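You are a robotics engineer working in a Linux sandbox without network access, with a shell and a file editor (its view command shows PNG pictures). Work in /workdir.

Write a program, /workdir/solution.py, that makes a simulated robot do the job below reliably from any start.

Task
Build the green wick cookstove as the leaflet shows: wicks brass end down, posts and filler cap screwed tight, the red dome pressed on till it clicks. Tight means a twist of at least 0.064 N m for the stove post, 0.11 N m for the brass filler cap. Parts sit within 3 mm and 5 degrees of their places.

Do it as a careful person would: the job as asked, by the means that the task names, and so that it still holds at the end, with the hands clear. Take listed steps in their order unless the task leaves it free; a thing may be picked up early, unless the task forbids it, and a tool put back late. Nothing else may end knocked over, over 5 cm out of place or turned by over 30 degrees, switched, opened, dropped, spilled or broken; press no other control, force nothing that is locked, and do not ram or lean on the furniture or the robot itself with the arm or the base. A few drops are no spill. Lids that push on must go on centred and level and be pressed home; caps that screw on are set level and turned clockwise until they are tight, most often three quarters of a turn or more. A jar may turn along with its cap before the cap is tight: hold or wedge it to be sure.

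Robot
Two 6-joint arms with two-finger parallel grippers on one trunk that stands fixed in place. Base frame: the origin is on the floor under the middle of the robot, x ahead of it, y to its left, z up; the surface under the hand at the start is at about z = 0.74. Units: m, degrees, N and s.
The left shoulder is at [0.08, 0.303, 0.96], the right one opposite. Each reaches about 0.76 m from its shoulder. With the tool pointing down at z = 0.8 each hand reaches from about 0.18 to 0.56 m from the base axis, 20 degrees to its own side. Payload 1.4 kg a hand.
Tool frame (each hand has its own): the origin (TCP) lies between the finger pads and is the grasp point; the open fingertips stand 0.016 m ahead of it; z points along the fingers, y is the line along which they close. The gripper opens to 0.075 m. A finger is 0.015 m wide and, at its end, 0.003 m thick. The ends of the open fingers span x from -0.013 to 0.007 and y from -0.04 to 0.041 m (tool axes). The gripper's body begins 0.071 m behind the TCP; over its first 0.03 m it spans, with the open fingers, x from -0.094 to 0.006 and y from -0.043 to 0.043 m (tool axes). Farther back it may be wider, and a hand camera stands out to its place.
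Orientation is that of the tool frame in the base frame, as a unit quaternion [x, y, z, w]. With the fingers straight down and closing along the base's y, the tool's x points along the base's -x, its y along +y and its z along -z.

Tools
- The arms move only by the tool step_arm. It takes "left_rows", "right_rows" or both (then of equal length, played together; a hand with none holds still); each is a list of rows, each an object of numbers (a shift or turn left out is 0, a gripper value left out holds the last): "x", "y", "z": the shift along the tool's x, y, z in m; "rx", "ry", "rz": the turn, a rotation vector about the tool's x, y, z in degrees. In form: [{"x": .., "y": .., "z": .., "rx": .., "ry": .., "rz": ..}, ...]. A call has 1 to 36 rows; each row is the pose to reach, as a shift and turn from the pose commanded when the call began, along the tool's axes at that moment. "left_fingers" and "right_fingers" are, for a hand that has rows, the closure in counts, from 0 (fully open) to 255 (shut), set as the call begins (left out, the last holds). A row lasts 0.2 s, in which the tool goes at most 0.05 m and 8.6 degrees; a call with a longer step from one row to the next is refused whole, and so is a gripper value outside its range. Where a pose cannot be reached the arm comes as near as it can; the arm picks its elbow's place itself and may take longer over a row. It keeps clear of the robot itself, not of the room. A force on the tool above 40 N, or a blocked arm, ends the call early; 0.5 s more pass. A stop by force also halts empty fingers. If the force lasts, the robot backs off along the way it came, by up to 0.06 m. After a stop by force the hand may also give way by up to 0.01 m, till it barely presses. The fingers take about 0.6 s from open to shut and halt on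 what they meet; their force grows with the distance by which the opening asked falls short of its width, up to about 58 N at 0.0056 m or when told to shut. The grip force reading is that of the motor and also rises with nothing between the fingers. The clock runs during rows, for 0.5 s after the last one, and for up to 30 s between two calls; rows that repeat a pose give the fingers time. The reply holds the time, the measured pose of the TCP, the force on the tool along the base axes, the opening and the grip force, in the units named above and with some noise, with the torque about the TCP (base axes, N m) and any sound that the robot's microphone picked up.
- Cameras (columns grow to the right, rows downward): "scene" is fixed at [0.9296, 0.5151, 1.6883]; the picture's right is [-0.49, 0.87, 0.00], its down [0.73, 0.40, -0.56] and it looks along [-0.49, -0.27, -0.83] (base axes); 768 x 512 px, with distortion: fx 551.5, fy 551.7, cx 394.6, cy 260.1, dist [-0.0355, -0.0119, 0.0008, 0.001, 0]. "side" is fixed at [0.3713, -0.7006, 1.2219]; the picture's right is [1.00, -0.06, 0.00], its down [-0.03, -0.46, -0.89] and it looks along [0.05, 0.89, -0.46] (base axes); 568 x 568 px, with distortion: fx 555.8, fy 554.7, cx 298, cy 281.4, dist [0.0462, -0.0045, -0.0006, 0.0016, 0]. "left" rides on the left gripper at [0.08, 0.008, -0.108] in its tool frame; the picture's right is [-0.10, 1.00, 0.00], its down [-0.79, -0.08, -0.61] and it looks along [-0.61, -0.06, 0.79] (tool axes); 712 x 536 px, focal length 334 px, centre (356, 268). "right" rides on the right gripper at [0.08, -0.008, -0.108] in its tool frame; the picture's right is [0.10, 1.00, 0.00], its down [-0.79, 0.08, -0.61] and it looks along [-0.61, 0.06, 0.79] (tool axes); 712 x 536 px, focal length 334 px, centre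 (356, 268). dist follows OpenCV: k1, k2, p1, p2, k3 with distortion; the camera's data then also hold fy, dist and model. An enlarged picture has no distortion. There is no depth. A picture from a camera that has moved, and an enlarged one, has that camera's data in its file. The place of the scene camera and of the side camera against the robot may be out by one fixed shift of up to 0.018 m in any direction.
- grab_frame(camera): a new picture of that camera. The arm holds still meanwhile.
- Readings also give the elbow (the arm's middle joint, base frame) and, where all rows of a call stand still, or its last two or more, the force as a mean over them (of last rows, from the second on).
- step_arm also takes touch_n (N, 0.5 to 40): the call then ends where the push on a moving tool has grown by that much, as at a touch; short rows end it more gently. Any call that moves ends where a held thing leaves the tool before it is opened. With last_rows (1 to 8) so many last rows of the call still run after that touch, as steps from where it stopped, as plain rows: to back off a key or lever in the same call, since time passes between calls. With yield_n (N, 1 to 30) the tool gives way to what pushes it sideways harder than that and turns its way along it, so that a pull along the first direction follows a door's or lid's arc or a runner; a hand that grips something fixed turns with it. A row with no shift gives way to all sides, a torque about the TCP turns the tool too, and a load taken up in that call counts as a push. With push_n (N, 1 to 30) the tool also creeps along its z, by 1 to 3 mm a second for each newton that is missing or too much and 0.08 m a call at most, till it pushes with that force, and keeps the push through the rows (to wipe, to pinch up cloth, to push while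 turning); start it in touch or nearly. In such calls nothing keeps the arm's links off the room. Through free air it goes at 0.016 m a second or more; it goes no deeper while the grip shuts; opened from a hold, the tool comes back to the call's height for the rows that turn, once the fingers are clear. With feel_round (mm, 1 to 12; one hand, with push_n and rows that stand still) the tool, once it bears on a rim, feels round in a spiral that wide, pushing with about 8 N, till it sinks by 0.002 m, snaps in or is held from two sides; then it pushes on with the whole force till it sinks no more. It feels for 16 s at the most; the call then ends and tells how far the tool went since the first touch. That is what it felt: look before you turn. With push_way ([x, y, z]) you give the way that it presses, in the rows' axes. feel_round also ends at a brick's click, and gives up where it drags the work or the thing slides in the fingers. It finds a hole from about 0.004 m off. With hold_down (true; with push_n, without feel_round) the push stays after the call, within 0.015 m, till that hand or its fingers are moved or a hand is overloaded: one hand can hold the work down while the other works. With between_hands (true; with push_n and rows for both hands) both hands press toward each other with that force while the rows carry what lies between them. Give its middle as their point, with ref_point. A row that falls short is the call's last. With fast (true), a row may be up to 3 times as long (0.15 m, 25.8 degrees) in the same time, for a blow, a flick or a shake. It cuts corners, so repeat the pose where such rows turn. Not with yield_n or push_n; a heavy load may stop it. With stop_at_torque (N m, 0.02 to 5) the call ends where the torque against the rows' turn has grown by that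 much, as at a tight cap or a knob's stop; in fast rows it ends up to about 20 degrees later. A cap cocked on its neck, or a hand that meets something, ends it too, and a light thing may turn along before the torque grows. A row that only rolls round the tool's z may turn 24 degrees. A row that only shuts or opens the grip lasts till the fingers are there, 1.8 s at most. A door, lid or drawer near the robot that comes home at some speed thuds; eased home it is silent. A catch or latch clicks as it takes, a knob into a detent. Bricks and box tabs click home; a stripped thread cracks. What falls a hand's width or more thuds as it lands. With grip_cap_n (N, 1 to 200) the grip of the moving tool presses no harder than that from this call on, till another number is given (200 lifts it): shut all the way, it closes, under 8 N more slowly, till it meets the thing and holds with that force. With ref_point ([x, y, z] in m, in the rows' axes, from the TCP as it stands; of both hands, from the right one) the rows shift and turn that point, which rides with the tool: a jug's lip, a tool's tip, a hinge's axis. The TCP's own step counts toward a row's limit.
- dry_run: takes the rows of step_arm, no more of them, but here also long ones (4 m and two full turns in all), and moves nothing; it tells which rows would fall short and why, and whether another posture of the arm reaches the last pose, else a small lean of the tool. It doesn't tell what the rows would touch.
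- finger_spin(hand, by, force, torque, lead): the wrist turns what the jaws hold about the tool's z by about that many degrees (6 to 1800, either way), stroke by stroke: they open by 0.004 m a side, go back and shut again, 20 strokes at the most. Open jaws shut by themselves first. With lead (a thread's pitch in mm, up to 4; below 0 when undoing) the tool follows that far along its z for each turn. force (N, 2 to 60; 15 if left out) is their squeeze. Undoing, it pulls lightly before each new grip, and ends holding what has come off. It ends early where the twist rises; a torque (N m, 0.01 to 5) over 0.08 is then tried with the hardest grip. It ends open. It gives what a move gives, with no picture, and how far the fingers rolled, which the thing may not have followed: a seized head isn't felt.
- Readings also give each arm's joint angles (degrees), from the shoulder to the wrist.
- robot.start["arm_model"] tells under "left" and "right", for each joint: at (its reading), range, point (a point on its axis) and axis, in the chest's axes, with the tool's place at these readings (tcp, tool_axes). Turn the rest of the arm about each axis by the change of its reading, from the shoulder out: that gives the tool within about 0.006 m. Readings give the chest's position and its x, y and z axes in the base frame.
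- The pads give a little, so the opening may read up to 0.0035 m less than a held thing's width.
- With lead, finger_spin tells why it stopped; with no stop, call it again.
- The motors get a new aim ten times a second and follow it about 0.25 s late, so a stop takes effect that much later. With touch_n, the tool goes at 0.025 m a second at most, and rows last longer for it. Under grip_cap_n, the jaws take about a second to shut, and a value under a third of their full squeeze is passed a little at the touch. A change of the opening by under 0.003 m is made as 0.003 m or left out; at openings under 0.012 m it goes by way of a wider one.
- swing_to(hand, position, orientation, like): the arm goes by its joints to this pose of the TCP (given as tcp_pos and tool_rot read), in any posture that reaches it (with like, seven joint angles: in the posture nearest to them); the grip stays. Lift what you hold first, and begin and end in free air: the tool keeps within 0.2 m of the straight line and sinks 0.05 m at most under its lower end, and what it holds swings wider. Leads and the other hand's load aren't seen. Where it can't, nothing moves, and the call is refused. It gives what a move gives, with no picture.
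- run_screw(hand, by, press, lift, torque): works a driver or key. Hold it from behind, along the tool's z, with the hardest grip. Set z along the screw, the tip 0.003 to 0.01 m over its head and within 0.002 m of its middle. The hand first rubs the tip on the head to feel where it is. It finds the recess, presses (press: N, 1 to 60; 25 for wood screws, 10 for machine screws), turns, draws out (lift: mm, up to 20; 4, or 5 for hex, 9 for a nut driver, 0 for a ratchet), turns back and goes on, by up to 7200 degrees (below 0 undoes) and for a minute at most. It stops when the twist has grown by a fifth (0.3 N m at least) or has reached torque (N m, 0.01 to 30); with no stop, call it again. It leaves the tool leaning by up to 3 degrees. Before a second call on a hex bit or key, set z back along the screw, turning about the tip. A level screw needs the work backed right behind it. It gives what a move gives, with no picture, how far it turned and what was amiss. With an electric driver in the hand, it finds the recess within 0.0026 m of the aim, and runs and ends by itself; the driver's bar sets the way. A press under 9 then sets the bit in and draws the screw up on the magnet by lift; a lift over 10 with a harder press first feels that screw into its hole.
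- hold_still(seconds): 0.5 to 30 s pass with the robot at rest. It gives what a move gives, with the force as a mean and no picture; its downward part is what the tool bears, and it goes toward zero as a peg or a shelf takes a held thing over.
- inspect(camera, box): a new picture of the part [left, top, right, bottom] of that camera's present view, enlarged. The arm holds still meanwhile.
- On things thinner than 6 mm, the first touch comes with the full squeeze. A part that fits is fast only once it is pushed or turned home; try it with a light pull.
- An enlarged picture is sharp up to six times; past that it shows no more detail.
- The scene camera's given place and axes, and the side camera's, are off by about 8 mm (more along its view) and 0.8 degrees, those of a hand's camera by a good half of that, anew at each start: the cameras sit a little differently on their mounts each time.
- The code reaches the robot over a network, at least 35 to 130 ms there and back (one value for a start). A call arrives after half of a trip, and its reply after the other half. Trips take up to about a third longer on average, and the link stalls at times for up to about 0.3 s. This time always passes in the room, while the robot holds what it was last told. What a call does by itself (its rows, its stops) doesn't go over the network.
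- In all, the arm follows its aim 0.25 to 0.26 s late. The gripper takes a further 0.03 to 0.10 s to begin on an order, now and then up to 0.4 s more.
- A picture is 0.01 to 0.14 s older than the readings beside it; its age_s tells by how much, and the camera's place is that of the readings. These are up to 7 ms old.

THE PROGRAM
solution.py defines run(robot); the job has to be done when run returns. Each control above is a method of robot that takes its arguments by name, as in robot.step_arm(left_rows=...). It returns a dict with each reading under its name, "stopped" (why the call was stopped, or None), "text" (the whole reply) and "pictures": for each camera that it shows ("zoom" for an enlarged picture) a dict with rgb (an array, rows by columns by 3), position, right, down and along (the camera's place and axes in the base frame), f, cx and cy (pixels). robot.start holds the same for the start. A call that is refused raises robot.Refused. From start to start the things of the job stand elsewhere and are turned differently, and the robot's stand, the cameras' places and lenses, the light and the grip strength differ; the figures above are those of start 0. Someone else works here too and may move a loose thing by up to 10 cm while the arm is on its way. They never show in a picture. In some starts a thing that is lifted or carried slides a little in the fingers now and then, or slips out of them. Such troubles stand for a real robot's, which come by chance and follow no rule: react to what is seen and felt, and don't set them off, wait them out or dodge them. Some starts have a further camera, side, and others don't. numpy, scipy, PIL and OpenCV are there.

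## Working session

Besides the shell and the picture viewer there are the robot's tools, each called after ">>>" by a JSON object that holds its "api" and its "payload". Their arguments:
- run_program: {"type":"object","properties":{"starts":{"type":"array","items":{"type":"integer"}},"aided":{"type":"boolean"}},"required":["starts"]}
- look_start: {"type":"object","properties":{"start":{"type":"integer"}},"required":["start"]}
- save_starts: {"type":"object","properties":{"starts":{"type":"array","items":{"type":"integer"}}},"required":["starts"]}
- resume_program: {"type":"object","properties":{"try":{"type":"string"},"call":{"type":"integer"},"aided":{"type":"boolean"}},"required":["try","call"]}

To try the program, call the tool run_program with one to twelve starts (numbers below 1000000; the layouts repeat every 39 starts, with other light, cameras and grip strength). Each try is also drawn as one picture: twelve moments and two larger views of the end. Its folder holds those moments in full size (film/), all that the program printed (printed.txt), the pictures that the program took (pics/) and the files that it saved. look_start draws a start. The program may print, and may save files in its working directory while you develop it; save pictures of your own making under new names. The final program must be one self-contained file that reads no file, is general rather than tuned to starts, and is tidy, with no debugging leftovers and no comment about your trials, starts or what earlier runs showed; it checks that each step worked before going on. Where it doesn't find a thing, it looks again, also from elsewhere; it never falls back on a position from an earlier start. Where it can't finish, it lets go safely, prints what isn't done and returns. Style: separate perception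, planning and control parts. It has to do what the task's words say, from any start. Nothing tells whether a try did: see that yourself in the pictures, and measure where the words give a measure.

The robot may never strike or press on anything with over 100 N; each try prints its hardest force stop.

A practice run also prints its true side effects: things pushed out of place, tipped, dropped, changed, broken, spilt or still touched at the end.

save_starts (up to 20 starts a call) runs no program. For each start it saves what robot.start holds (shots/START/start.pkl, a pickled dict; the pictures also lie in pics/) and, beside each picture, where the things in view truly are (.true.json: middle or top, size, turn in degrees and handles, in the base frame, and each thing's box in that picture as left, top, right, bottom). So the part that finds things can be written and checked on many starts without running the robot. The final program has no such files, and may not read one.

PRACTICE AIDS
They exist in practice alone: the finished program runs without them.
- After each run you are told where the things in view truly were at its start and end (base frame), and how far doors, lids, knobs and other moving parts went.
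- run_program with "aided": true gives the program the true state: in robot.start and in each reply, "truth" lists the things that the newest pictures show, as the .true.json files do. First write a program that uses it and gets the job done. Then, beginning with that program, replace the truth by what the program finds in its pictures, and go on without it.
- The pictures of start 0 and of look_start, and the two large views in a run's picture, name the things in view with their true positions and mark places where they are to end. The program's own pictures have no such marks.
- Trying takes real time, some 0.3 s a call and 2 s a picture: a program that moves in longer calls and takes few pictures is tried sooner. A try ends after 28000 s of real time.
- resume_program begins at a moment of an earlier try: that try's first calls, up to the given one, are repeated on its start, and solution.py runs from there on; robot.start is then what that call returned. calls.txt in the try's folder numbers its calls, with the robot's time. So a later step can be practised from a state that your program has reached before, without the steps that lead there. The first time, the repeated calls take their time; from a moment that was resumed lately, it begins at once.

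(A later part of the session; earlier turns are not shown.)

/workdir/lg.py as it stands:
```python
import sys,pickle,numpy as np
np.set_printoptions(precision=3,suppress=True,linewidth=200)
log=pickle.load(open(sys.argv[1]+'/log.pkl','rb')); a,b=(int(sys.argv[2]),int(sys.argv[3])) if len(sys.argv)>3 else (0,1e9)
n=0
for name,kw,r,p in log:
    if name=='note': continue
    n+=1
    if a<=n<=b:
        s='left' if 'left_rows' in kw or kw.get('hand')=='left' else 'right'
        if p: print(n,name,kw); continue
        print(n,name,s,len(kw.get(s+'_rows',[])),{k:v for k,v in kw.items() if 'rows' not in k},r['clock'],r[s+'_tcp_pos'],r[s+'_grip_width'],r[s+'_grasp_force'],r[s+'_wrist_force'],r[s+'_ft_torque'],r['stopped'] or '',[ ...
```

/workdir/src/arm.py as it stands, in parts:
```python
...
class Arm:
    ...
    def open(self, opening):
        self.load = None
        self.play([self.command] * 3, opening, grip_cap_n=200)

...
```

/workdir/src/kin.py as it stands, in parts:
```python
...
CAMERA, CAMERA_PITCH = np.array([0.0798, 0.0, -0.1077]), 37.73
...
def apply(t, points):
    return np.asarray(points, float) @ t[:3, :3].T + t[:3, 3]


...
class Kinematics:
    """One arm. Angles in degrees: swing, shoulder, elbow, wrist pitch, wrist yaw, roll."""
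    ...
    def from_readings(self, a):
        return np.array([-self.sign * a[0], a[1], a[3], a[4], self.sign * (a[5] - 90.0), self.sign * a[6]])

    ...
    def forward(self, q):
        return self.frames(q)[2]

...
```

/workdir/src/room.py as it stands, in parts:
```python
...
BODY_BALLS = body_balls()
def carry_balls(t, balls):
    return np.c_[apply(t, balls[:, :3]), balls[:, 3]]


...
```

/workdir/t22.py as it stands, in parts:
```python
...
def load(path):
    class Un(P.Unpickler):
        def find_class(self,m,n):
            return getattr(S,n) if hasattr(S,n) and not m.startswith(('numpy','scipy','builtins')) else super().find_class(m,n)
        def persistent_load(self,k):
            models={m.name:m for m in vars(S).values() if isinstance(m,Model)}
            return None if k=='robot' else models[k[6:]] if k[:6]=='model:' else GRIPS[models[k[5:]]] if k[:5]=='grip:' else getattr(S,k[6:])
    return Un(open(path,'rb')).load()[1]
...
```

>>> {"api": "run_program", "payload": {"starts": [0], "aided": true}}

```text
start 0: the program ran to its end; ended at 726 s after 544 calls; force stops 0; side effects: none; picture: runs/023_start0/film.png
truly, at the start (base frame, m): green stove tank middle [0.509, 0.112, 0.792], turned -79.0 degrees; stove wick middle [0.33, 0.43, 0.783], turned -95.0 degrees; stove wick middle [0.327, 0.395, 0.783], turned -95.0 degrees; stove wick middle [0.324, 0.359, 0.783], turned -95.0 degrees; stove wick middle [0.32, 0.323, 0.783], turned -95.0 degrees; stove wick middle [0.37, 0.427, 0.783], turned -95.0 degrees; stove wick middle [0.367, 0.391, 0.783], turned -95.0 degrees; stove wick middle [0.364, 0.355, 0.783], turned -95.0 degrees; stove wick middle [0.36, 0.319, 0.783], turned -95.0 degrees; inner burner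 sleeve middle [0.35, 0.645, 0.772], turned -65.0 degrees; outer burner sleeve middle [0.496, 0.637, 0.78], turned 54.0 degrees; green heat shield middle [0.583, 0.427, 0.787], turned -147.0 degrees; flame spreader middle [0.315, 0.193, 0.754], turned -15.0 degrees; black pot ring middle [0.633, -0.182, 0.752], turned -89.0 degrees; stove post middle [0.316, -0.103, 0.826], turned -85.0 degrees; stove post middle [0.32, -0.147, 0.826], turned -85.0 degrees
truly, at the end (base frame, m): green stove tank middle [0.509, 0.114, 0.792], turned -79.0 degrees; stove wick middle [0.501, 0.078, 0.83], turned -149.0 degrees; stove wick middle [0.54, 0.134, 0.83], turned -119.0 degrees; stove wick middle [0.53, 0.082, 0.83], turned -139.0 degrees; stove wick middle [0.545, 0.106, 0.83], turned -120.0 degrees; stove wick middle [0.473, 0.12, 0.83], turned -139.0 degrees; stove wick middle [0.489, 0.144, 0.83], turned -119.0 degrees; stove wick middle [0.478, 0.093, 0.83], turned -120.0 degrees; stove wick middle [0.516, 0.149, 0.83], turned -119.0 degrees; inner burner sleeve middle [0.509, 0.114, 0.867], turned -135.0 degrees; outer burner sleeve middle [0.508, 0.113, 0.875], turned -9.0 degrees; green heat shield middle [0.583, 0.427, 0.787], turned -147.0 degrees; flame spreader middle [0.509, 0.113, 0.906], turned -15.0 degrees; black pot ring middle [0.633, -0.182, 0.752], turned -89.0 degrees; stove post middle [0.316, -0.103, 0.826], turned -85.0 degrees; stove post middle [0.32, -0.147, 0.826], turned -85.0 degrees
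Stopped because the right arm was stopped on its way. Not done: post, post, post, heat shield, pot ring
```

```bash
cd /workdir && ls runs/023_start0/pics | wc -l; grep -E 'PLAN|SEATED|TROUBLE|COAX|WIDE|TWIST|STOPPED|CHECK|FOUND' runs/023_start0/dev.txt | cut -c1-250
```

```text
308
CHECKPOINT red dome 28
[28 39 116] PLAN red dome left 1.18 [(28, -50), (28, -49)]
[53 41 217] COAXED miss [-0.24  1.21  3.42  0.21 -0.44] F [ 1.6 -0.9 -0.9] w19.6  
[61 41 241] WIDE red dome
[62 42 243] SEATED red dome True [0.36 0.05 1.56]
CHECKPOINT filler cap 62
[62 42 244] PLAN filler cap right 0.84 [(20, 60), (20, 20)]
[88 45 326] COAXED miss [ 0.94  2.   10.49 -0.56 -0.17] F [1.2 2.  7.4] w26.8  
[106 47 366] SEATED filler cap True [0.34 1.54 0.62]
[106 47 367] TWIST filler cap left 29 0.02097341150176346 120.0
[172 52 643] SEATED filler cap True [0.31 0.29 0.1 ]
CHECKPOINT wick 172
[172 52 643] PLAN wick left 0.46 [(24, 4), (24, -20)]
[204 55 711] SEATED wick True [0.48 0.04 0.39]
CHECKPOINT wick 204
[204 55 711] PLAN wick left 0.46 [(24, 14), (24, -30)]
[235 59 778] SEATED wick True [ 0.37 -0.02  0.23]
CHECKPOINT wick 235
[235 59 778] PLAN wick left 0.55 [(20, 14), (20, -10)]
[266 62 843] SEATED wick True [ 0.43 -0.02  0.11]
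CHECKPOINT wick 266
[266 62 843] PLAN wick left 0.52 [(20, 24), (20, -30)]
[293 64 921] COAXED miss [-0.59  0.19 18.86  0.38 -0.03] F [ 0.7 -0.7 -0.1] w6.4  
[300 64 936] SEATED wick True [ 0.57 -0.11  0.11]
CHECKPOINT wick 300
[300 65 936] PLAN wick left 0.43 [(16, 4), (16, -30)]
[331 68 1002] SEATED wick True [ 0.43 -0.09  0.15]
CHECKPOINT wick 331
[331 68 1002] PLAN wick left 0.31 [(16, 4), (16, -20)]
[356 71 1059] COAXED miss [-0.72  0.28 17.55  0.19 -0.27] F [-0.9  0.3 -0.8] w6.4  
[379 75 1109] SEATED wick True [ 0.33 -0.03  0.11]
CHECKPOINT wick 379
[379 76 1109] PLAN wick left 0.35 [(20, 14), (20, -10)]
[411 81 1174] SEATED wick True [0.14 0.04 0.08]
CHECKPOINT wick 411
[411 81 1175] PLAN wick left 0.29 [(16, 24), (16, -20)]
[442 86 1239] SEATED wick True [0.44 0.   0.13]
CHECKPOINT inner sleeve 442
[442 86 1239] PLAN inner sleeve left 0.12 [(20, 50), (20, -20)]
[472 91 1302] SEATED inner sleeve True [ 0.78 -0.28  0.54]
CHECKPOINT flame spreader 472
[472 91 1302] PLAN flame spreader left 0.19 [(20, -20), (20, -20)]
[501 96 1360] SEATED flame spreader True [ 0.52 -0.69  0.07]
CHECKPOINT outer sleeve 501
[501 96 1361] PLAN outer sleeve left 0.81 [(24, 30), (24, -40)]
[536 101 1443] SEATED outer sleeve True [ 0.88 -0.34  0.23]
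CHECKPOINT post 536
[536 102 1444] PLAN post left 1.37 [(36, -65), (36, -20)]
[539 102 1454] TROUBLE the post block is not where it should be
[542 102 1464] STOPPED w36.8 F [-0.4  0.2  0.2] T [-0.03  0.02  0.  ] [-53.66  -4.22   8.33   0.38   0.04  -4.7 ]  ["right hand out of reach, approached as far as the arm can: row 16 (row 16: the arm would meet the robot's body; short by 0.003 m and 
```

```bash
cd /workdir && grep -E 'turned|twisted|screwed' runs/023_start0/dev.txt | cut -c1-160; tail -30 runs/023_start0/dev.txt | cut -c1-250
```

```text
[118 48 406] turned 109 w27.2 F [-0.3 -0.1  0.4] T [-0.13 -0.03  0.05] [ 0.08  0.56 -1.64  0.22 -0.13 -0.  ]  
[120 48 412] twisted 0.02 -0.01 w27.2 F [ 1.4 -0.7 -0.4] T [ 0.06  0.18 -0.01] [ 0.16  1.15 -1.45  0.19 -0.08  0.83]  
[122 49 418] screwed 119 [0.37 4.   0.24]
[125 49 442] turned 109 w26.8 F [-1.3  0.4 -0.2] T [-0.11  0.04  0.03] [ 0.57  0.1  -0.71  0.08 -0.22  0.  ]  
[127 49 449] twisted 0.05 0.03 w26.8 F [-1.  -0.1  1.9] T [ 0.14 -0.1   0.03] [ 0.66  0.26 -0.74  0.12 -0.14  0.34]  
[129 49 453] screwed 238 [0.41 3.29 0.22]
[132 49 476] turned 109 w27.2 F [-1.1  1.4 -0.2] T [-0.02  0.1   0.01] [ 0.32 -0.02 -0.65  0.14 -0.21 -0.  ]  
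[134 49 482] twisted 0.02 0.04 w27.2 F [ 0.5 -0.4  0.9] T [0.03 0.16 0.04] [ 0.2   0.45 -0.48  0.27 -0.03  0.77]  
[136 50 486] screwed 358 [0.46 2.65 0.22]
[139 50 512] turned 109 w27.2 F [-1.1 -0.7 -0.2] T [ 0.2  -0.05  0.02] [ 0.46  0.48 -1.38  0.23 -0.02 -0.  ]  
[141 50 519] twisted 0.05 0.05 w27.2 F [-0.3 -0.6 -0.3] T [ 0.17 -0.09  0.05] [ 0.43  0.45 -1.09  0.24 -0.04  0.68]  
[143 50 523] screwed 477 [0.49 1.96 0.2 ]
[146 50 552] turned 109 w26.8 F [-1.6 -0.4  0.2] T [-0.01 -0.1   0.03] [ 0.64  0.13 -1.35  0.19 -0.2  -0.  ]  
[148 50 559] twisted 0.00 0.00 w26.8 F [ 1.3 -0.8  2.1] T [0.08 0.13 0.  ] [ 0.32  0.21 -0.98  0.22  0.01  0.63]  
[150 50 563] screwed 596 [0.51 1.36 0.17]
[155 50 594] turned 109 w27.2 F [-0.9 -0.5  0.3] T [-0.04 -0.1   0.08] [-0.54  1.82 -2.83  0.57  0.25 -0.  ]  
[157 50 601] twisted 0.14 0.18 w27.2 F [-0.3 -0.7 -0.9] T [ 0.   -0.06  0.18] [-0.97  2.01 -2.45  0.62  0.39  1.15]  
[159 51 605] screwed 715 [0.5  0.7  0.14]
[162 51 619] turned 4 w26.8 F [-0.4  2.3  0.6] T [-0.08 -0.14 -0.17] [-0.85 -0.38  0.13 -0.02  0.24 -0.  ] stopped in row 3 (left hand): the torque grew by the 
[164 51 625] twisted 0.20 0.34 w26.8 F [ 0.3 -2.1  2.6] T [0.   0.08 0.34] [-0.27  0.51 -0.15 -0.1  -0.35  2.11]  
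[166 51 630] screwed 729 [0.41 0.44 0.15]
[517 99 1402] obs tank f524 score 0.80 n379 [ 0.54 -0.25 -0.17  0.03  0.13 -0.2 ]
[518 99 1404] h92.0 miss [-3.26  0.71 88.35  0.97  0.04] F [ 2.6 -1.1 -0.7] w2.4  
[519 99 1406] h67.0 miss [-1.41  0.69 66.39  0.42  0.29] F [ 2.5 -1.   0.1] w2.4  
[520 99 1409] h42.0 miss [-0.79  0.1  41.51 -0.05  0.05] F [ 1.9 -1.8 -0.8] w2.4  
[521 99 1411] h37.0 miss [-0.6   0.75 38.93  0.08  0.08] F [ 1.  -0.6 -1.2] w2.4  
[522 99 1413] obs outer sleeve f572 score 0.74 n337 [ 0.2   0.27 -0.41  0.04  0.05 -0.19]
[522 99 1413] obs tank f572 score 0.80 n214 [ 1.18 -0.83  0.67 -0.14 -0.22 -0.15]
[523 100 1415] obs outer sleeve f1160 score 0.75 n273 [-1.31  0.53  0.41 -0.25 -0.21  0.17]
[523 100 1416] obs tank f1160 score 0.77 n363 [-0.05 -0.08 -0.05  0.04  0.14 -0.08]
[524 100 1418] h34.5 miss [ 0.22  1.46 36.48 -0.2   0.19] F [ 1.3 -1.6  0. ] w2.4  
[525 100 1419] h32.5 miss [ 0.2   0.16 32.85  0.24  0.38] F [-0.9  0.8 -2. ] w2.4  
[526 100 1421] h31.0 miss [ 0.11  0.25 31.06  0.24  0.38] F [ 1.5 -0.1 -0.9] w2.4  
[527 100 1422] h28.0 miss [-0.34 -0.93 25.86  0.06  0.28] F [ 2.4 -2.4 -0.3] w2.4  
[528 100 1424] h25.0 miss [-0.15 -0.94 24.37  0.06  0.28] F [ 1.5 -0.6 -0.5] w2.4  
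[529 100 1426] h16.0 miss [ 0.48 -0.34 16.77 -0.05  0.29] F [ 0.6 -0.2 -0.8] w2.4  
[530 100 1430] h4.0 miss [0.21 0.2  5.04 0.08 0.31] F [-0.2 -0.5 -0.4] w2.4  
[531 100 1432] h0.0 miss [ 0.39 -0.44  1.05  0.08  0.31] F [-1.  -0.8 -1.6] w2.4  
[532 100 1434] h-2.0 miss [-0.04 -0.78 -0.81 -0.01  0.36] F [-1.4  0.9  1.4] w2.4  
[535 100 1440] obs outer sleeve f693 score 0.68 n400 [ 0.72 -0.86  0.   -0.36  0.23 -0.02]
[535 101 1441] obs tank f693 score 0.83 n157 [-0.26 -0.39  1.17 -0.08 -0.06 -0.17]
[536 101 1443] obs outer sleeve f1292 score 0.78 n365 [-0.67  1.84 -0.21  0.18 -0.36  0.19]
[536 101 1443] obs tank f1292 score 0.74 n332 [ 0.62 -1.12 -0.05  0.07  0.14 -0.24]
[536 101 1443] SEATED outer sleeve True [ 0.88 -0.34  0.23]
[536 101 1443] truth [('green stove tank', [0.509, 0.114, 0.792], -79.0, 0), ('inner burner sleeve', [0.509, 0.114, 0.867], -135.0, 0), ('outer burner sleeve', [0.508, 0.113, 0.875], -9.0, 0)]
CHECKPOINT post 536
[536 102 1444] PLAN post left 1.37 [(36, -65), (36, -20)]
[539 102 1454] obs post block f716 score 0.00 n0 [0. 0. 0. 0. 0. 0.]
[539 102 1454] obs post f716 score 0.82 n111 [-5.4   1.38  2.47  0.2   1.05 -0.36]
[539 102 1454] TROUBLE the post block is not where it should be
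[542 102 1464] STOPPED w36.8 F [-0.4  0.2  0.2] T [-0.03  0.02  0.  ] [-53.66  -4.22   8.33   0.38   0.04  -4.7 ]  ["right hand out of reach, approached as far as the arm can: row 16 (row 16: the arm would meet the robot's body; short by 0.003 m and 
```

```bash
cd /workdir && awk -F'[][ ]' '($2>=44 && $2<=104)' runs/023_start0/dev.txt | cut -c1-150; tail -1 runs/023_start0/dev.txt | cut -c150-600
```

```text
[44 40 188] h46.0 miss [-0.67 -0.91 42.46  0.33  0.1 ] F [ 0.1 -0.5 -0.8] w19.6  
[45 40 190] h21.0 miss [ 0.66 -1.14 23.45  0.01  0.15] F [-0.4  0.8  0.7] w19.6  
[46 40 192] h16.0 miss [-0.15 -0.92 16.45  0.02 -0.05] F [-2.3  0.6  0.4] w19.6  
[47 40 194] obs red dome f1000 score 0.73 n58 [ 0.25 -0.03 -0.17  0.24 -0.19  0.01]
[47 40 194] obs tank f1000 score 0.56 n279 [ 0.8  -0.05 -0.14  0.11 -0.08 -0.21]
[48 41 197] obs red dome f1662 score 0.93 n36 [ 0.32 -0.12 -0.25 -0.04 -0.13  0.01]
[48 41 197] obs tank f1662 score 0.70 n269 [-0.06  0.38 -0.07  0.06  0.   -0.15]
[49 41 199] h13.5 miss [ 0.09  0.55 13.02 -0.04 -0.31] F [-1.6  1.  -0.2] w19.6  
[50 41 201] h11.5 miss [ 0.1   0.74  8.75 -0.1  -0.18] F [ 3.2 -1.8 -0.2] w19.6  
[51 41 203] h10.0 miss [-0.12  0.5   8.45 -0.13 -0.26] F [ 0.6 -0.7  0.2] w19.6  
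[52 41 205] h7.0 miss [ 1.14 -0.61 10.   -0.21  0.27] F [-1.3  0.9 -0.4] w19.6  
[53 41 217] COAXED miss [-0.24  1.21  3.42  0.21 -0.44] F [ 1.6 -0.9 -0.9] w19.6  
[54 41 220] h1.5 miss [-0.09  1.08  3.74  0.32 -0.43] F [-2.3  1.1  0.3] w19.6  
[55 41 222] h-0.5 miss [-0.45  0.14  0.92 -0.08 -0.23] F [ 1.8 -0.8  5.6] w19.6  
[56 41 226] f8 miss [-0.54  0.64 -2.4   0.19 -0.31] F [-2.6  1.4 12.6] w19.6  
[57 41 230] f15 miss [-1.7   1.42 -5.73  0.63 -0.32] F [-4.   2.6 22.5] w19.6  ['heard: snap']
[61 41 241] WIDE red dome
[61 41 241] obs red dome f1085 score 0.62 n42 [-1.46 -0.12  4.09 -9.54 -3.75 -0.05]
[61 41 241] obs tank f1085 score 0.67 n217 [ 0.51 -0.43  1.22 -0.07  0.31  0.12]
[62 42 243] obs red dome f1672 score 0.77 n100 [ 1.05  2.77 -3.    8.76  3.13  0.07]
[62 42 243] obs tank f1672 score 0.70 n247 [-0.42 -0.09 -0.    0.03 -0.01 -0.08]
[62 42 243] SEATED red dome True [0.36 0.05 1.56]
[62 42 243] truth [('green stove tank', [0.509, 0.112, 0.792], -79.0, 0)]
[62 42 244] PLAN filler cap right 0.84 [(20, 60), (20, 20)]
[64 43 251] obs filler cap f1662 score 0.84 n177 [-0.13  4.05  0.61 -0.02 -0.28 -0.09]
[66 43 254] obs filler cap f1672 score 0.84 n210 [-1.4   0.33  0.19 -0.11 -0.07  0.01]
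[69 43 257] at grip w36.8 F [-0.3 -1.6  0.6] T [-0.01  0.04  0.02] [-0.14 -0.1   0.6  -0.03  0.09  0.22]  
[70 43 261] gripped w27.2 F [-0.8 -2.4  1.1] T [-0.04  0.   -0.02] [ 0.51  1.34  0.27  0.03 -0.2   0.04]  
[72 43 266] obs filler cap f1657 score 0.91 n132 [ 0.73  1.8   1.52  0.74 -0.24  0.01]
[72 43 266] held [ 0.13  0.42  1.28  0.71 -0.04 -0.03]
[76 43 293] obs filler cap f558 score 0.90 n45 [-0.09 -0.27  0.1  -0.72  0.19 -0.  ]
[76 44 293] obs tank f558 score 0.77 n541 [-2.44 -1.68  0.   -0.   -0.01  0.33]
[77 44 295] obs filler cap f811 score 0.84 n29 [ 0.56  1.2   0.05 -0.19 -0.11  0.14]
[77 44 296] obs tank f811 score 0.70 n812 [-2.13  1.18 -0.39 -0.04  0.06  0.47]
[78 44 298] h48.9 miss [-0.51  0.31 46.2   0.48  0.1 ] F [1.9 2.9 0.2] w27.2  
[79 44 300] h23.9 miss [-0.56  0.1  23.29  0.02  0.2 ] F [ 2.2  3.3 -0.9] w26.8  
[80 44 303] h18.9 miss [-0.73 -0.06 17.29 -0.18 -0.02] F [2.  2.8 0. ] w26.8  
[81 44 304] obs filler cap f1061 score 0.84 n86 [ 0.23  0.65 -0.42  0.93 -0.15 -0.02]
[81 44 305] obs tank f1061 score 0.73 n51 [-1.1  -0.05  1.66  0.69 -0.09 -0.15]
[82 44 307] obs filler cap f1662 score 0.83 n45 [ 0.29  0.24  0.01 -0.12 -0.21  0.01]
[82 44 307] obs tank f1662 score 0.61 n235 [ 0.06  0.12 -0.07  0.01 -0.    0.08]
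[83 44 309] h16.4 miss [ 1.98  0.31 18.86 -0.34 -0.29] F [1.1 1.7 0.1] w26.8  
[84 44 310] h14.4 miss [ 0.05 -0.73 13.68 -0.15 -0.04] F [2.2 2.6 0.4] w26.8  
[85 44 312] h12.9 miss [ 0.15 -0.63 13.48 -0.15 -0.04] F [0.  0.  0.3] w26.8  
[86 44 313] h9.9 miss [ 1.48  1.08 11.1   0.05  0.18] F [2.3 0.7 3.8] w26.8  
[87 45 315] h6.9 miss [ 1.69  0.83 10.29 -0.39 -0.46] F [0.5 1.3 8.1] w26.8  
[88 45 326] COAXED miss [ 0.94  2.   10.49 -0.56 -0.17] F [1.2 2.  7.4] w26.8  
[89 45 329] h6.9 miss [ 1.12  1.32  9.8  -0.36 -0.3 ] F [1.9 0.7 8.4] w26.8  
[91 45 334] obs filler cap f554 score 0.88 n44 [ 0.12  0.31 -0.32  0.08  0.11 -0.  ]
[91 45 334] obs tank f554 score 0.72 n473 [-0.32 -0.99 -0.84 -0.3   0.17  0.03]
[92 45 337] obs filler cap f814 score 0.83 n25 [-0.81 -1.24  0.02 -0.81 -0.23  0.02]
[92 45 337] obs tank f814 score 0.63 n697 [ 0.66  0.11  0.07 -0.09  0.05 -0.41]
[93 45 339] h18.9 miss [-0.94 -0.71 18.31  0.48  0.33] F [-0.8 -1.1 -0.4] w26.8  
[94 46 341] obs filler cap f1076 score 0.84 n87 [ 0.1   0.29 -0.22 -0.19  0.38 -0.01]
[94 46 341] obs tank f1076 score 0.61 n58 [ 1.26 -0.63 -0.85 -0.57 -0.1   0.1 ]
[95 46 343] obs filler cap f1672 score 0.83 n47 [ 0.06 -0.87  0.26 -0.44 -0.19  0.02]
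[95 46 343] obs tank f1672 score 0.61 n233 [0.11 0.43 0.03 0.05 0.   0.11]
[96 46 345] h16.4 miss [-1.21  0.64 15.97  0.51  0.21] F [1.2 1.6 0.2] w26.8  
[97 46 347] h14.4 miss [-0.96  0.98 13.06  0.39 -0.08] F [ 2.9  2.6 -1.2] w26.8  
[98 46 348] h12.9 miss [ 0.11  0.04 12.26  0.46 -0.  ] F [ 1.5  1.4 -0.5] w26.8  
[99 46 350] h9.9 miss [-0.28  0.03  9.97  0.22 -0.13] F [ 1.4  2.4 -0.4] w26.8  
[100 46 352] h6.9 miss [ 0.8  -0.1   7.26  0.02 -0.21] F [ 1.   0.9 -0.3] w26.8  
[101 46 355] h3.1 miss [-0.07  0.05  4.86  0.02 -0.21] F [1.6 2.9 3.1] w26.8  
[102 46 357] h1.1 miss [-0.25 -0.23  4.07 -0.04 -0.28] F [1.5 2.1 5.3] w26.8  
hed as far as the arm can: row 16 (row 16: the arm would meet the robot's body; short by 0.003 m and 1.0 degrees)"]
```

```bash
cd /workdir && awk -F'[][ ]' '($2>=283 && $2<=298) || ($2>=346 && $2<=376)' runs/023_start0/dev.txt | grep -v obs | cut -c1-150; sed -n '1,30p' runs/023_start0/calls.txt | cut -c1-120
```

```text
[283 63 895] h53.0 miss [-0.04 -0.12 54.18  0.26  0.13] F [-1.1  0.2  0. ] w6.4  
[286 64 900] h50.5 miss [ 0.15 -0.52 50.68  0.34  0.4 ] F [-1.5  0.8  1.3] w6.4  
[287 64 902] h48.5 miss [-1.37  0.35 46.37  0.3   0.1 ] F [ 2.6 -1.4  0.3] w6.4  
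[288 64 903] h47.0 miss [ 0.3  -0.5  47.1   0.04  0.23] F [ 1.5 -0.3  0.2] w6.4  
[289 64 905] h44.0 miss [-0.09  0.17 43.39  0.13  0.19] F [ 2.1 -0.1 -0.5] w6.4  
[290 64 906] h41.0 miss [ 0.11 -0.18 41.5   0.04  0.23] F [ 1.7 -0.5  1.5] w6.4  
[291 64 908] h32.0 miss [-0.11 -0.39 31.59  0.07  0.07] F [-0.4  0.  -0.8] w6.4  
[292 64 910] h20.0 miss [ 0.07  0.23 22.91 -0.06  0.25] F [0.9 0.5 0. ] w6.4  
[293 64 921] COAXED miss [-0.59  0.19 18.86  0.38 -0.03] F [ 0.7 -0.7 -0.1] w6.4  
[294 64 924] h10.0 miss [-0.08  0.9  12.19  0.07  0.05] F [-0.7 -0.1 -0.4] w6.4  
[295 64 927] h0.0 miss [-0.66  0.03  0.39  0.06  0.02] F [ 1.2 -0.6  4.3] w6.4  
[296 64 929] h-2.0 miss [-0.55  0.23 -0.4   0.08  0.09] F [-3.8  0.7  3.5] w6.4  
[346 70 1034] h53.0 miss [-0.    0.12 53.06  0.01  0.11] F [ 2.1 -1.5 -0.1] w6.4  
[349 71 1040] h50.5 miss [-0.51  0.61 49.47  0.31 -0.34] F [2.1 0.  0.9] w6.4  
[350 71 1042] h48.5 miss [ 0.58  0.67 48.2   0.26  0.  ] F [ 1.7 -0.8  0.8] w6.4  
[351 71 1043] h47.0 miss [ 0.24  0.64 46.89  0.31 -0.13] F [1.7 0.  0.7] w6.4  
[352 71 1044] h44.0 miss [-0.26 -0.1  42.24  0.04  0.  ] F [ 2.9 -1.3 -0.6] w6.4  
[353 71 1046] h41.0 miss [ 0.26  0.38 40.45  0.04  0.22] F [ 1.1 -1.  -0.4] w6.4  
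[354 71 1047] h32.0 miss [-0.41  0.4  32.56  0.    0.13] F [ 1.8 -0.8  1.1] w6.4  
[355 71 1050] h20.0 miss [ 0.41  0.01 22.68 -0.1   0.12] F [-0.5  1.4 -0.2] w6.4  
[356 71 1059] COAXED miss [-0.72  0.28 17.55  0.19 -0.27] F [-0.9  0.3 -0.8] w6.4  
[357 71 1061] h10.0 miss [-0.34  0.9  10.38  0.2   0.09] F [ 1.7 -1.7  0.2] w6.4  
[358 71 1064] h0.0 miss [-1.17 -0.23  2.81  0.03  0.2 ] F [-0.5  0.1  0.2] w6.4  
[362 73 1075] h58.0 miss [-0.77 -0.21 61.58  0.37  0.38] F [-0.3 -0.3 -0.3] w6.4  
[363 73 1077] h53.0 miss [-1.01 -0.16 52.4   0.31  0.22] F [ 1.4 -1.3 -0.3] w6.4  
[366 74 1083] h50.5 miss [-0.71  0.31 50.87  0.78  0.22] F [ 0.6 -0.4  0.2] w6.4  
[367 74 1085] h48.5 miss [-1.1   0.01 47.44 -0.11  0.02] F [ 3.1 -2.   0.1] w6.4  
[368 74 1086] h47.0 miss [ 0.37 -0.2  47.95 -0.2   0.07] F [-2.   0.7 -1.1] w6.4  
[369 74 1087] h44.0 miss [ 0.84  0.18 45.76 -0.29  0.11] F [-0.8  0.5  0.2] w6.4  
[370 74 1089] h41.0 miss [-0.39  0.25 41.15 -0.11  0.02] F [-1.4  0.1 -0.9] w6.4  
[371 74 1093] h32.0 miss [ 0.11  0.41 31.54  0.38 -0.09] F [-2.   1.   0.5] w6.4  
[372 74 1095] h20.0 miss [-0.14  0.11 18.65  0.25  0.08] F [ 2.3 -1.2  0.6] w6.4  
[373 74 1098] h10.0 miss [-0.57  0.66 10.85  0.26  0.11] F [ 0.9 -0.8  1. ] w6.4  
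[374 74 1100] h0.0 miss [-0.21 -0.33  0.17 -0.18  0.12] F [ 1.5 -0.2  4. ] w6.4  
[375 74 1101] h-2.0 miss [ 0.03 -0.34 -0.32 -0.14  0.2 ] F [-2.   0.7  2.1] w6.4  
1 1.8 s step_arm
2 1.9 s grab_frame
3 3.5 s step_arm
4 3.5 s grab_frame
5 6.3 s step_arm
6 8.3 s step_arm
7 8.4 s grab_frame
8 10.0 s step_arm
9 10.0 s grab_frame
10 12.4 s step_arm
11 12.5 s grab_frame
12 24.3 s step_arm
13 24.4 s grab_frame
14 29.0 s step_arm
15 29.1 s grab_frame
16 31.4 s step_arm
17 31.5 s grab_frame
18 34.7 s step_arm
19 34.8 s grab_frame
20 39.6 s step_arm
21 44.2 s step_arm
22 44.3 s grab_frame
23 46.2 s step_arm
24 46.3 s grab_frame
25 47.6 s step_arm
26 47.6 s grab_frame
27 49.7 s step_arm
28 49.8 s grab_frame
29 78.3 s step_arm
30 82.5 s step_arm
```

```bash
cd /workdir && sed -n '62,76p;113,130p;235,266p' runs/023_start0/calls.txt | awk '{printf "%s %s %s | ", $1,$2,substr($4,1,4)} END{print ""}'; python lg.py runs/023_start0 115 124 | cut -c1-150;  python lg.py runs/023_start0 537 544 | cut -c1-200
```

```text
62 121.3 insp | 63 124.9 step | 64 125.0 insp | 65 126.5 step | 66 126.6 insp | 67 127.6 step | 68 128.3 step | 69 129.1 step | 70 131.3 step | 71 132.7 step | 72 132.7 insp | 73 137.4 step | 74 140.2 step | 75 145.3 step | 76 145.4 insp | 113 184.3 step | 114 185.1 step | 115 185.8 step | 116 188.3 step | 117 190.4 step | 118 195.4 step | 119 196.6 step | 120 197.8 step | 121 199.1 step | 122 199.2 insp | 123 203.7 step | 124 205.9 step | 125 210.9 step | 126 212.1 step | 127 213.3 step | 128 214.6 step | 129 214.7 insp | 130 219.2 step | 235 365.3 insp | 236 368.6 step | 237 368.7 insp | 238 370.3 step | 239 370.4 insp | 240 371.2 step | 241 372.0 step | 242 373.0 step | 243 375.8 step | 244 377.7 step | 245 377.8 insp | 246 381.2 step | 247 381.3 insp | 248 381.7 insp |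 249 382.9 step | 250 383.7 step | 251 383.7 insp | 252 384.3 insp | 253 385.3 step | 254 386.1 step | 255 386.8 step | 256 387.8 step | 257 388.6 step | 258 389.7 step | 259 391.1 step | 260 392.3 step | 261 393.5 step | 262 394.2 step | 263 395.6 step | 264 397.0 step | 265 397.0 insp | 266 397.6 insp | 
115 step_arm left 1 {} 185.8 [0.4156, 0.0939, 0.8167] 0.0368 0.0 [0.6, -0.2, 0.0] [0.03, 0.02, 0.0]  
116 step_arm left 9 {} 188.3 [0.42, 0.0908, 0.8197] 0.0368 0.0 [-0.5, 1.6, 0.6] [-0.01, 0.02, -0.01]  
117 step_arm left 6 {'grip_cap_n': 32, 'left_fingers': 255} 190.4 [0.4192, 0.0913, 0.8188] 0.0272 27.4 [0.4, -0.3, 1.0] [-0.06, 0.04, -0.05]  
118 step_arm left 22 {'stop_at_torque': 0.15} 195.4 [0.415, 0.0973, 0.8146] 0.0272 26.9 [-0.3, -0.1, 0.4] [-0.13, -0.03, 0.05]  
119 step_arm left 3 {} 196.6 [0.4153, 0.0981, 0.815] 0.0272 27.1 [-0.7, 0.7, -0.2] [-0.12, 0.03, 0.02]  
120 step_arm left 3 {} 197.8 [0.4153, 0.0985, 0.8148] 0.0272 27.8 [1.4, -0.7, -0.4] [0.06, 0.18, -0.01]  
121 step_arm left 3 {'grip_cap_n': 200, 'left_fingers': 129} 199.1 [0.4144, 0.0983, 0.8154] 0.0372 0.0 [0.2, -0.4, 0.8] [0.06, -0.03, 0.01]  
122 inspect {'camera': 'left', 'box': [223, 0, 712, 368]}
123 step_arm left 18 {} 203.7 [0.4204, 0.0924, 0.8191] 0.0372 0.1 [-2.0, 0.8, 1.2] [-0.01, -0.05, 0.0]  
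124 step_arm left 6 {'grip_cap_n': 32, 'left_fingers': 255} 205.9 [0.4201, 0.0925, 0.8193] 0.0268 27.7 [-1.1, 0.3, -0.5] [-0.08, -0.1, 0.03]  
537 step_arm right 17 {} 706.5 [0.2766, -0.5613, 1.0614] 0.0368 0.0 [-0.8, 1.1, -0.9] [0.01, -0.02, 0.02]  
538 step_arm left 9 {'left_fingers': 85} 708.9 [0.3248, -0.1895, 0.9522] 0.0496 0.1 [-0.8, 2.3, -0.3] [-0.01, 0.02, 0.01]  
539 inspect {'camera': 'left', 'box': [270, 0, 602, 249]}
540 step_arm left 5 {} 710.7 [0.3261, -0.1906, 1.0028] 0.0496 0.0 [-2.1, 3.2, -0.7] [-0.04, 0.0, 0.0]  
541 step_arm right 6 {} 712.5 [0.2761, -0.5593, 1.1115] 0.0368 0.1 [-0.4, 0.6, -1.9] [-0.01, -0.01, 0.01]  
542 step_arm right 19 {} 716.4 [0.1802, -0.309, 0.9358] 0.0368 0.1 [-0.4, 0.2, 0.2] [-0.03, 0.02, 0.0]  ["right hand out of reach, approached as far as the arm can: row 16 (row 16: the arm would meet 
543 step_arm left 24 {} 721.8 [0.2655, 0.5586, 1.0575] 0.0496 0.1 [-0.7, 0.0, 0.9] [0.02, -0.04, 0.03]  
544 step_arm right 16 {} 725.6 [0.2761, -0.5587, 1.0627] 0.0368 0.0 [-1.0, 1.6, -1.6] [-0.03, -0.01, 0.03]  
```

View /workdir/runs/023_start0/film.png

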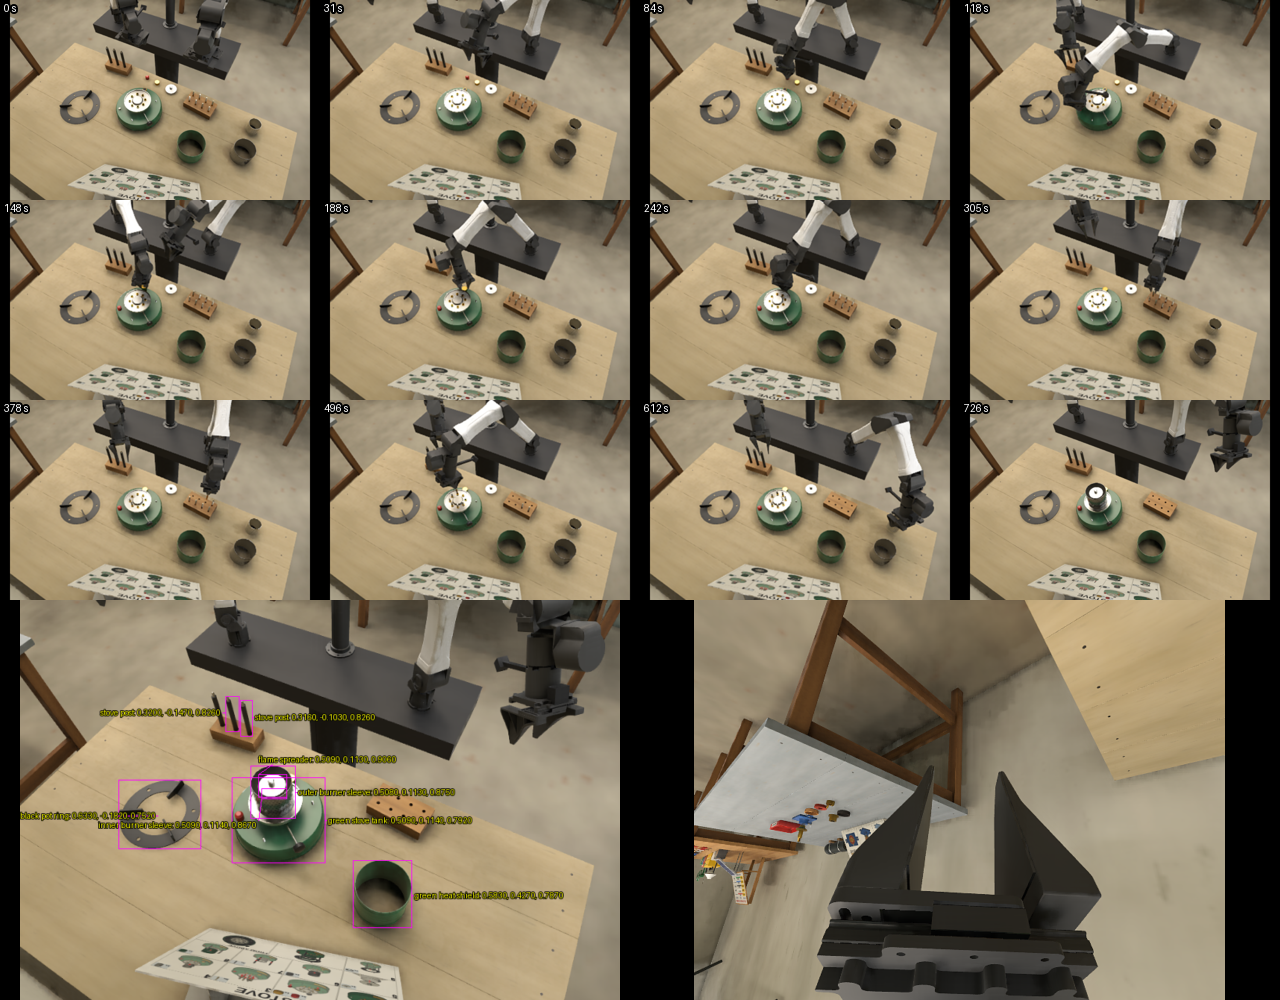

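```bash
cd /workdir && python - <<'EOF'
from t22 import *
import json,pickle,os
os.chdir('/workdir')
d=json.load(open('start0/pics/000_scene.json')); A=np.array([d['right'],d['down'],d['along']]).T
def ray(u,v,z):
    x=cv2.undistortPoints(np.array([[[u,v]]],float),np.array([[d['f'],0,d['cx']],[0,d['fy'],d['cy']],[0,0,1]]),np.array(d['dist']))[0,0]
    r=A@np.r_[x,1]; p=np.array(d['position']); return p+r*(z-p[2])/r[2]
for z in (0.88,0.9,0.92): print(z,[ray(*uv,z)[:2].round(3) for uv in ((213,62),(555,188),(590,113),(255,25),(410,64))])
log=pickle.load(open('runs/023_start0/log.pkl','rb'))
r=[l for l in log if l[0]=='step_arm'][-3][2]
K=Kinematics('right'); t=K.forward(K.from_readings(r['right_joint angles'])); print(t,K.from_readings(r['right_joint angles']),apply(t,CAMERA))
B=carry_balls(t,BODY_BALLS); print(B[np.argsort(B[:,0]-B[:,3])[:4]]*1e3)
EOF
grep -l dry_run src/*.py runs/*/calls.txt
```

```text
0.88 [array([ 0.17, -0.4 ]), array([0.16, 0.44]), array([-0.09,  0.43]), array([ 0. , -0.4]), array([-0.04,  0.01])]
0.9 [array([ 0.19, -0.38]), array([0.17, 0.44]), array([-0.06,  0.44]), array([ 0.03, -0.38]), array([-0.02,  0.03])]
0.92 [array([ 0.21, -0.35]), array([0.2 , 0.45]), array([-0.04,  0.44]), array([ 0.05, -0.36]), array([0.  , 0.04])]
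[[-0.47 -0.81  0.34  0.18]
 [-0.67  0.58  0.47 -0.31]
 [-0.58 -0.01 -0.82  0.94]
 [ 0.    0.    0.    1.  ]] [-34.  -40.5 141.9  77.2  35.1  88.2] [ 0.11 -0.41  0.98]
[[  90.47 -421.06  982.96   24.  ]
 [ 103.5  -430.35  983.07   24.  ]
 [  99.34 -422.28  994.49   12.  ]
 [  99.36 -315.21 1012.65    9.  ]]
src/exp1.py
runs/004_start0/calls.txt
```

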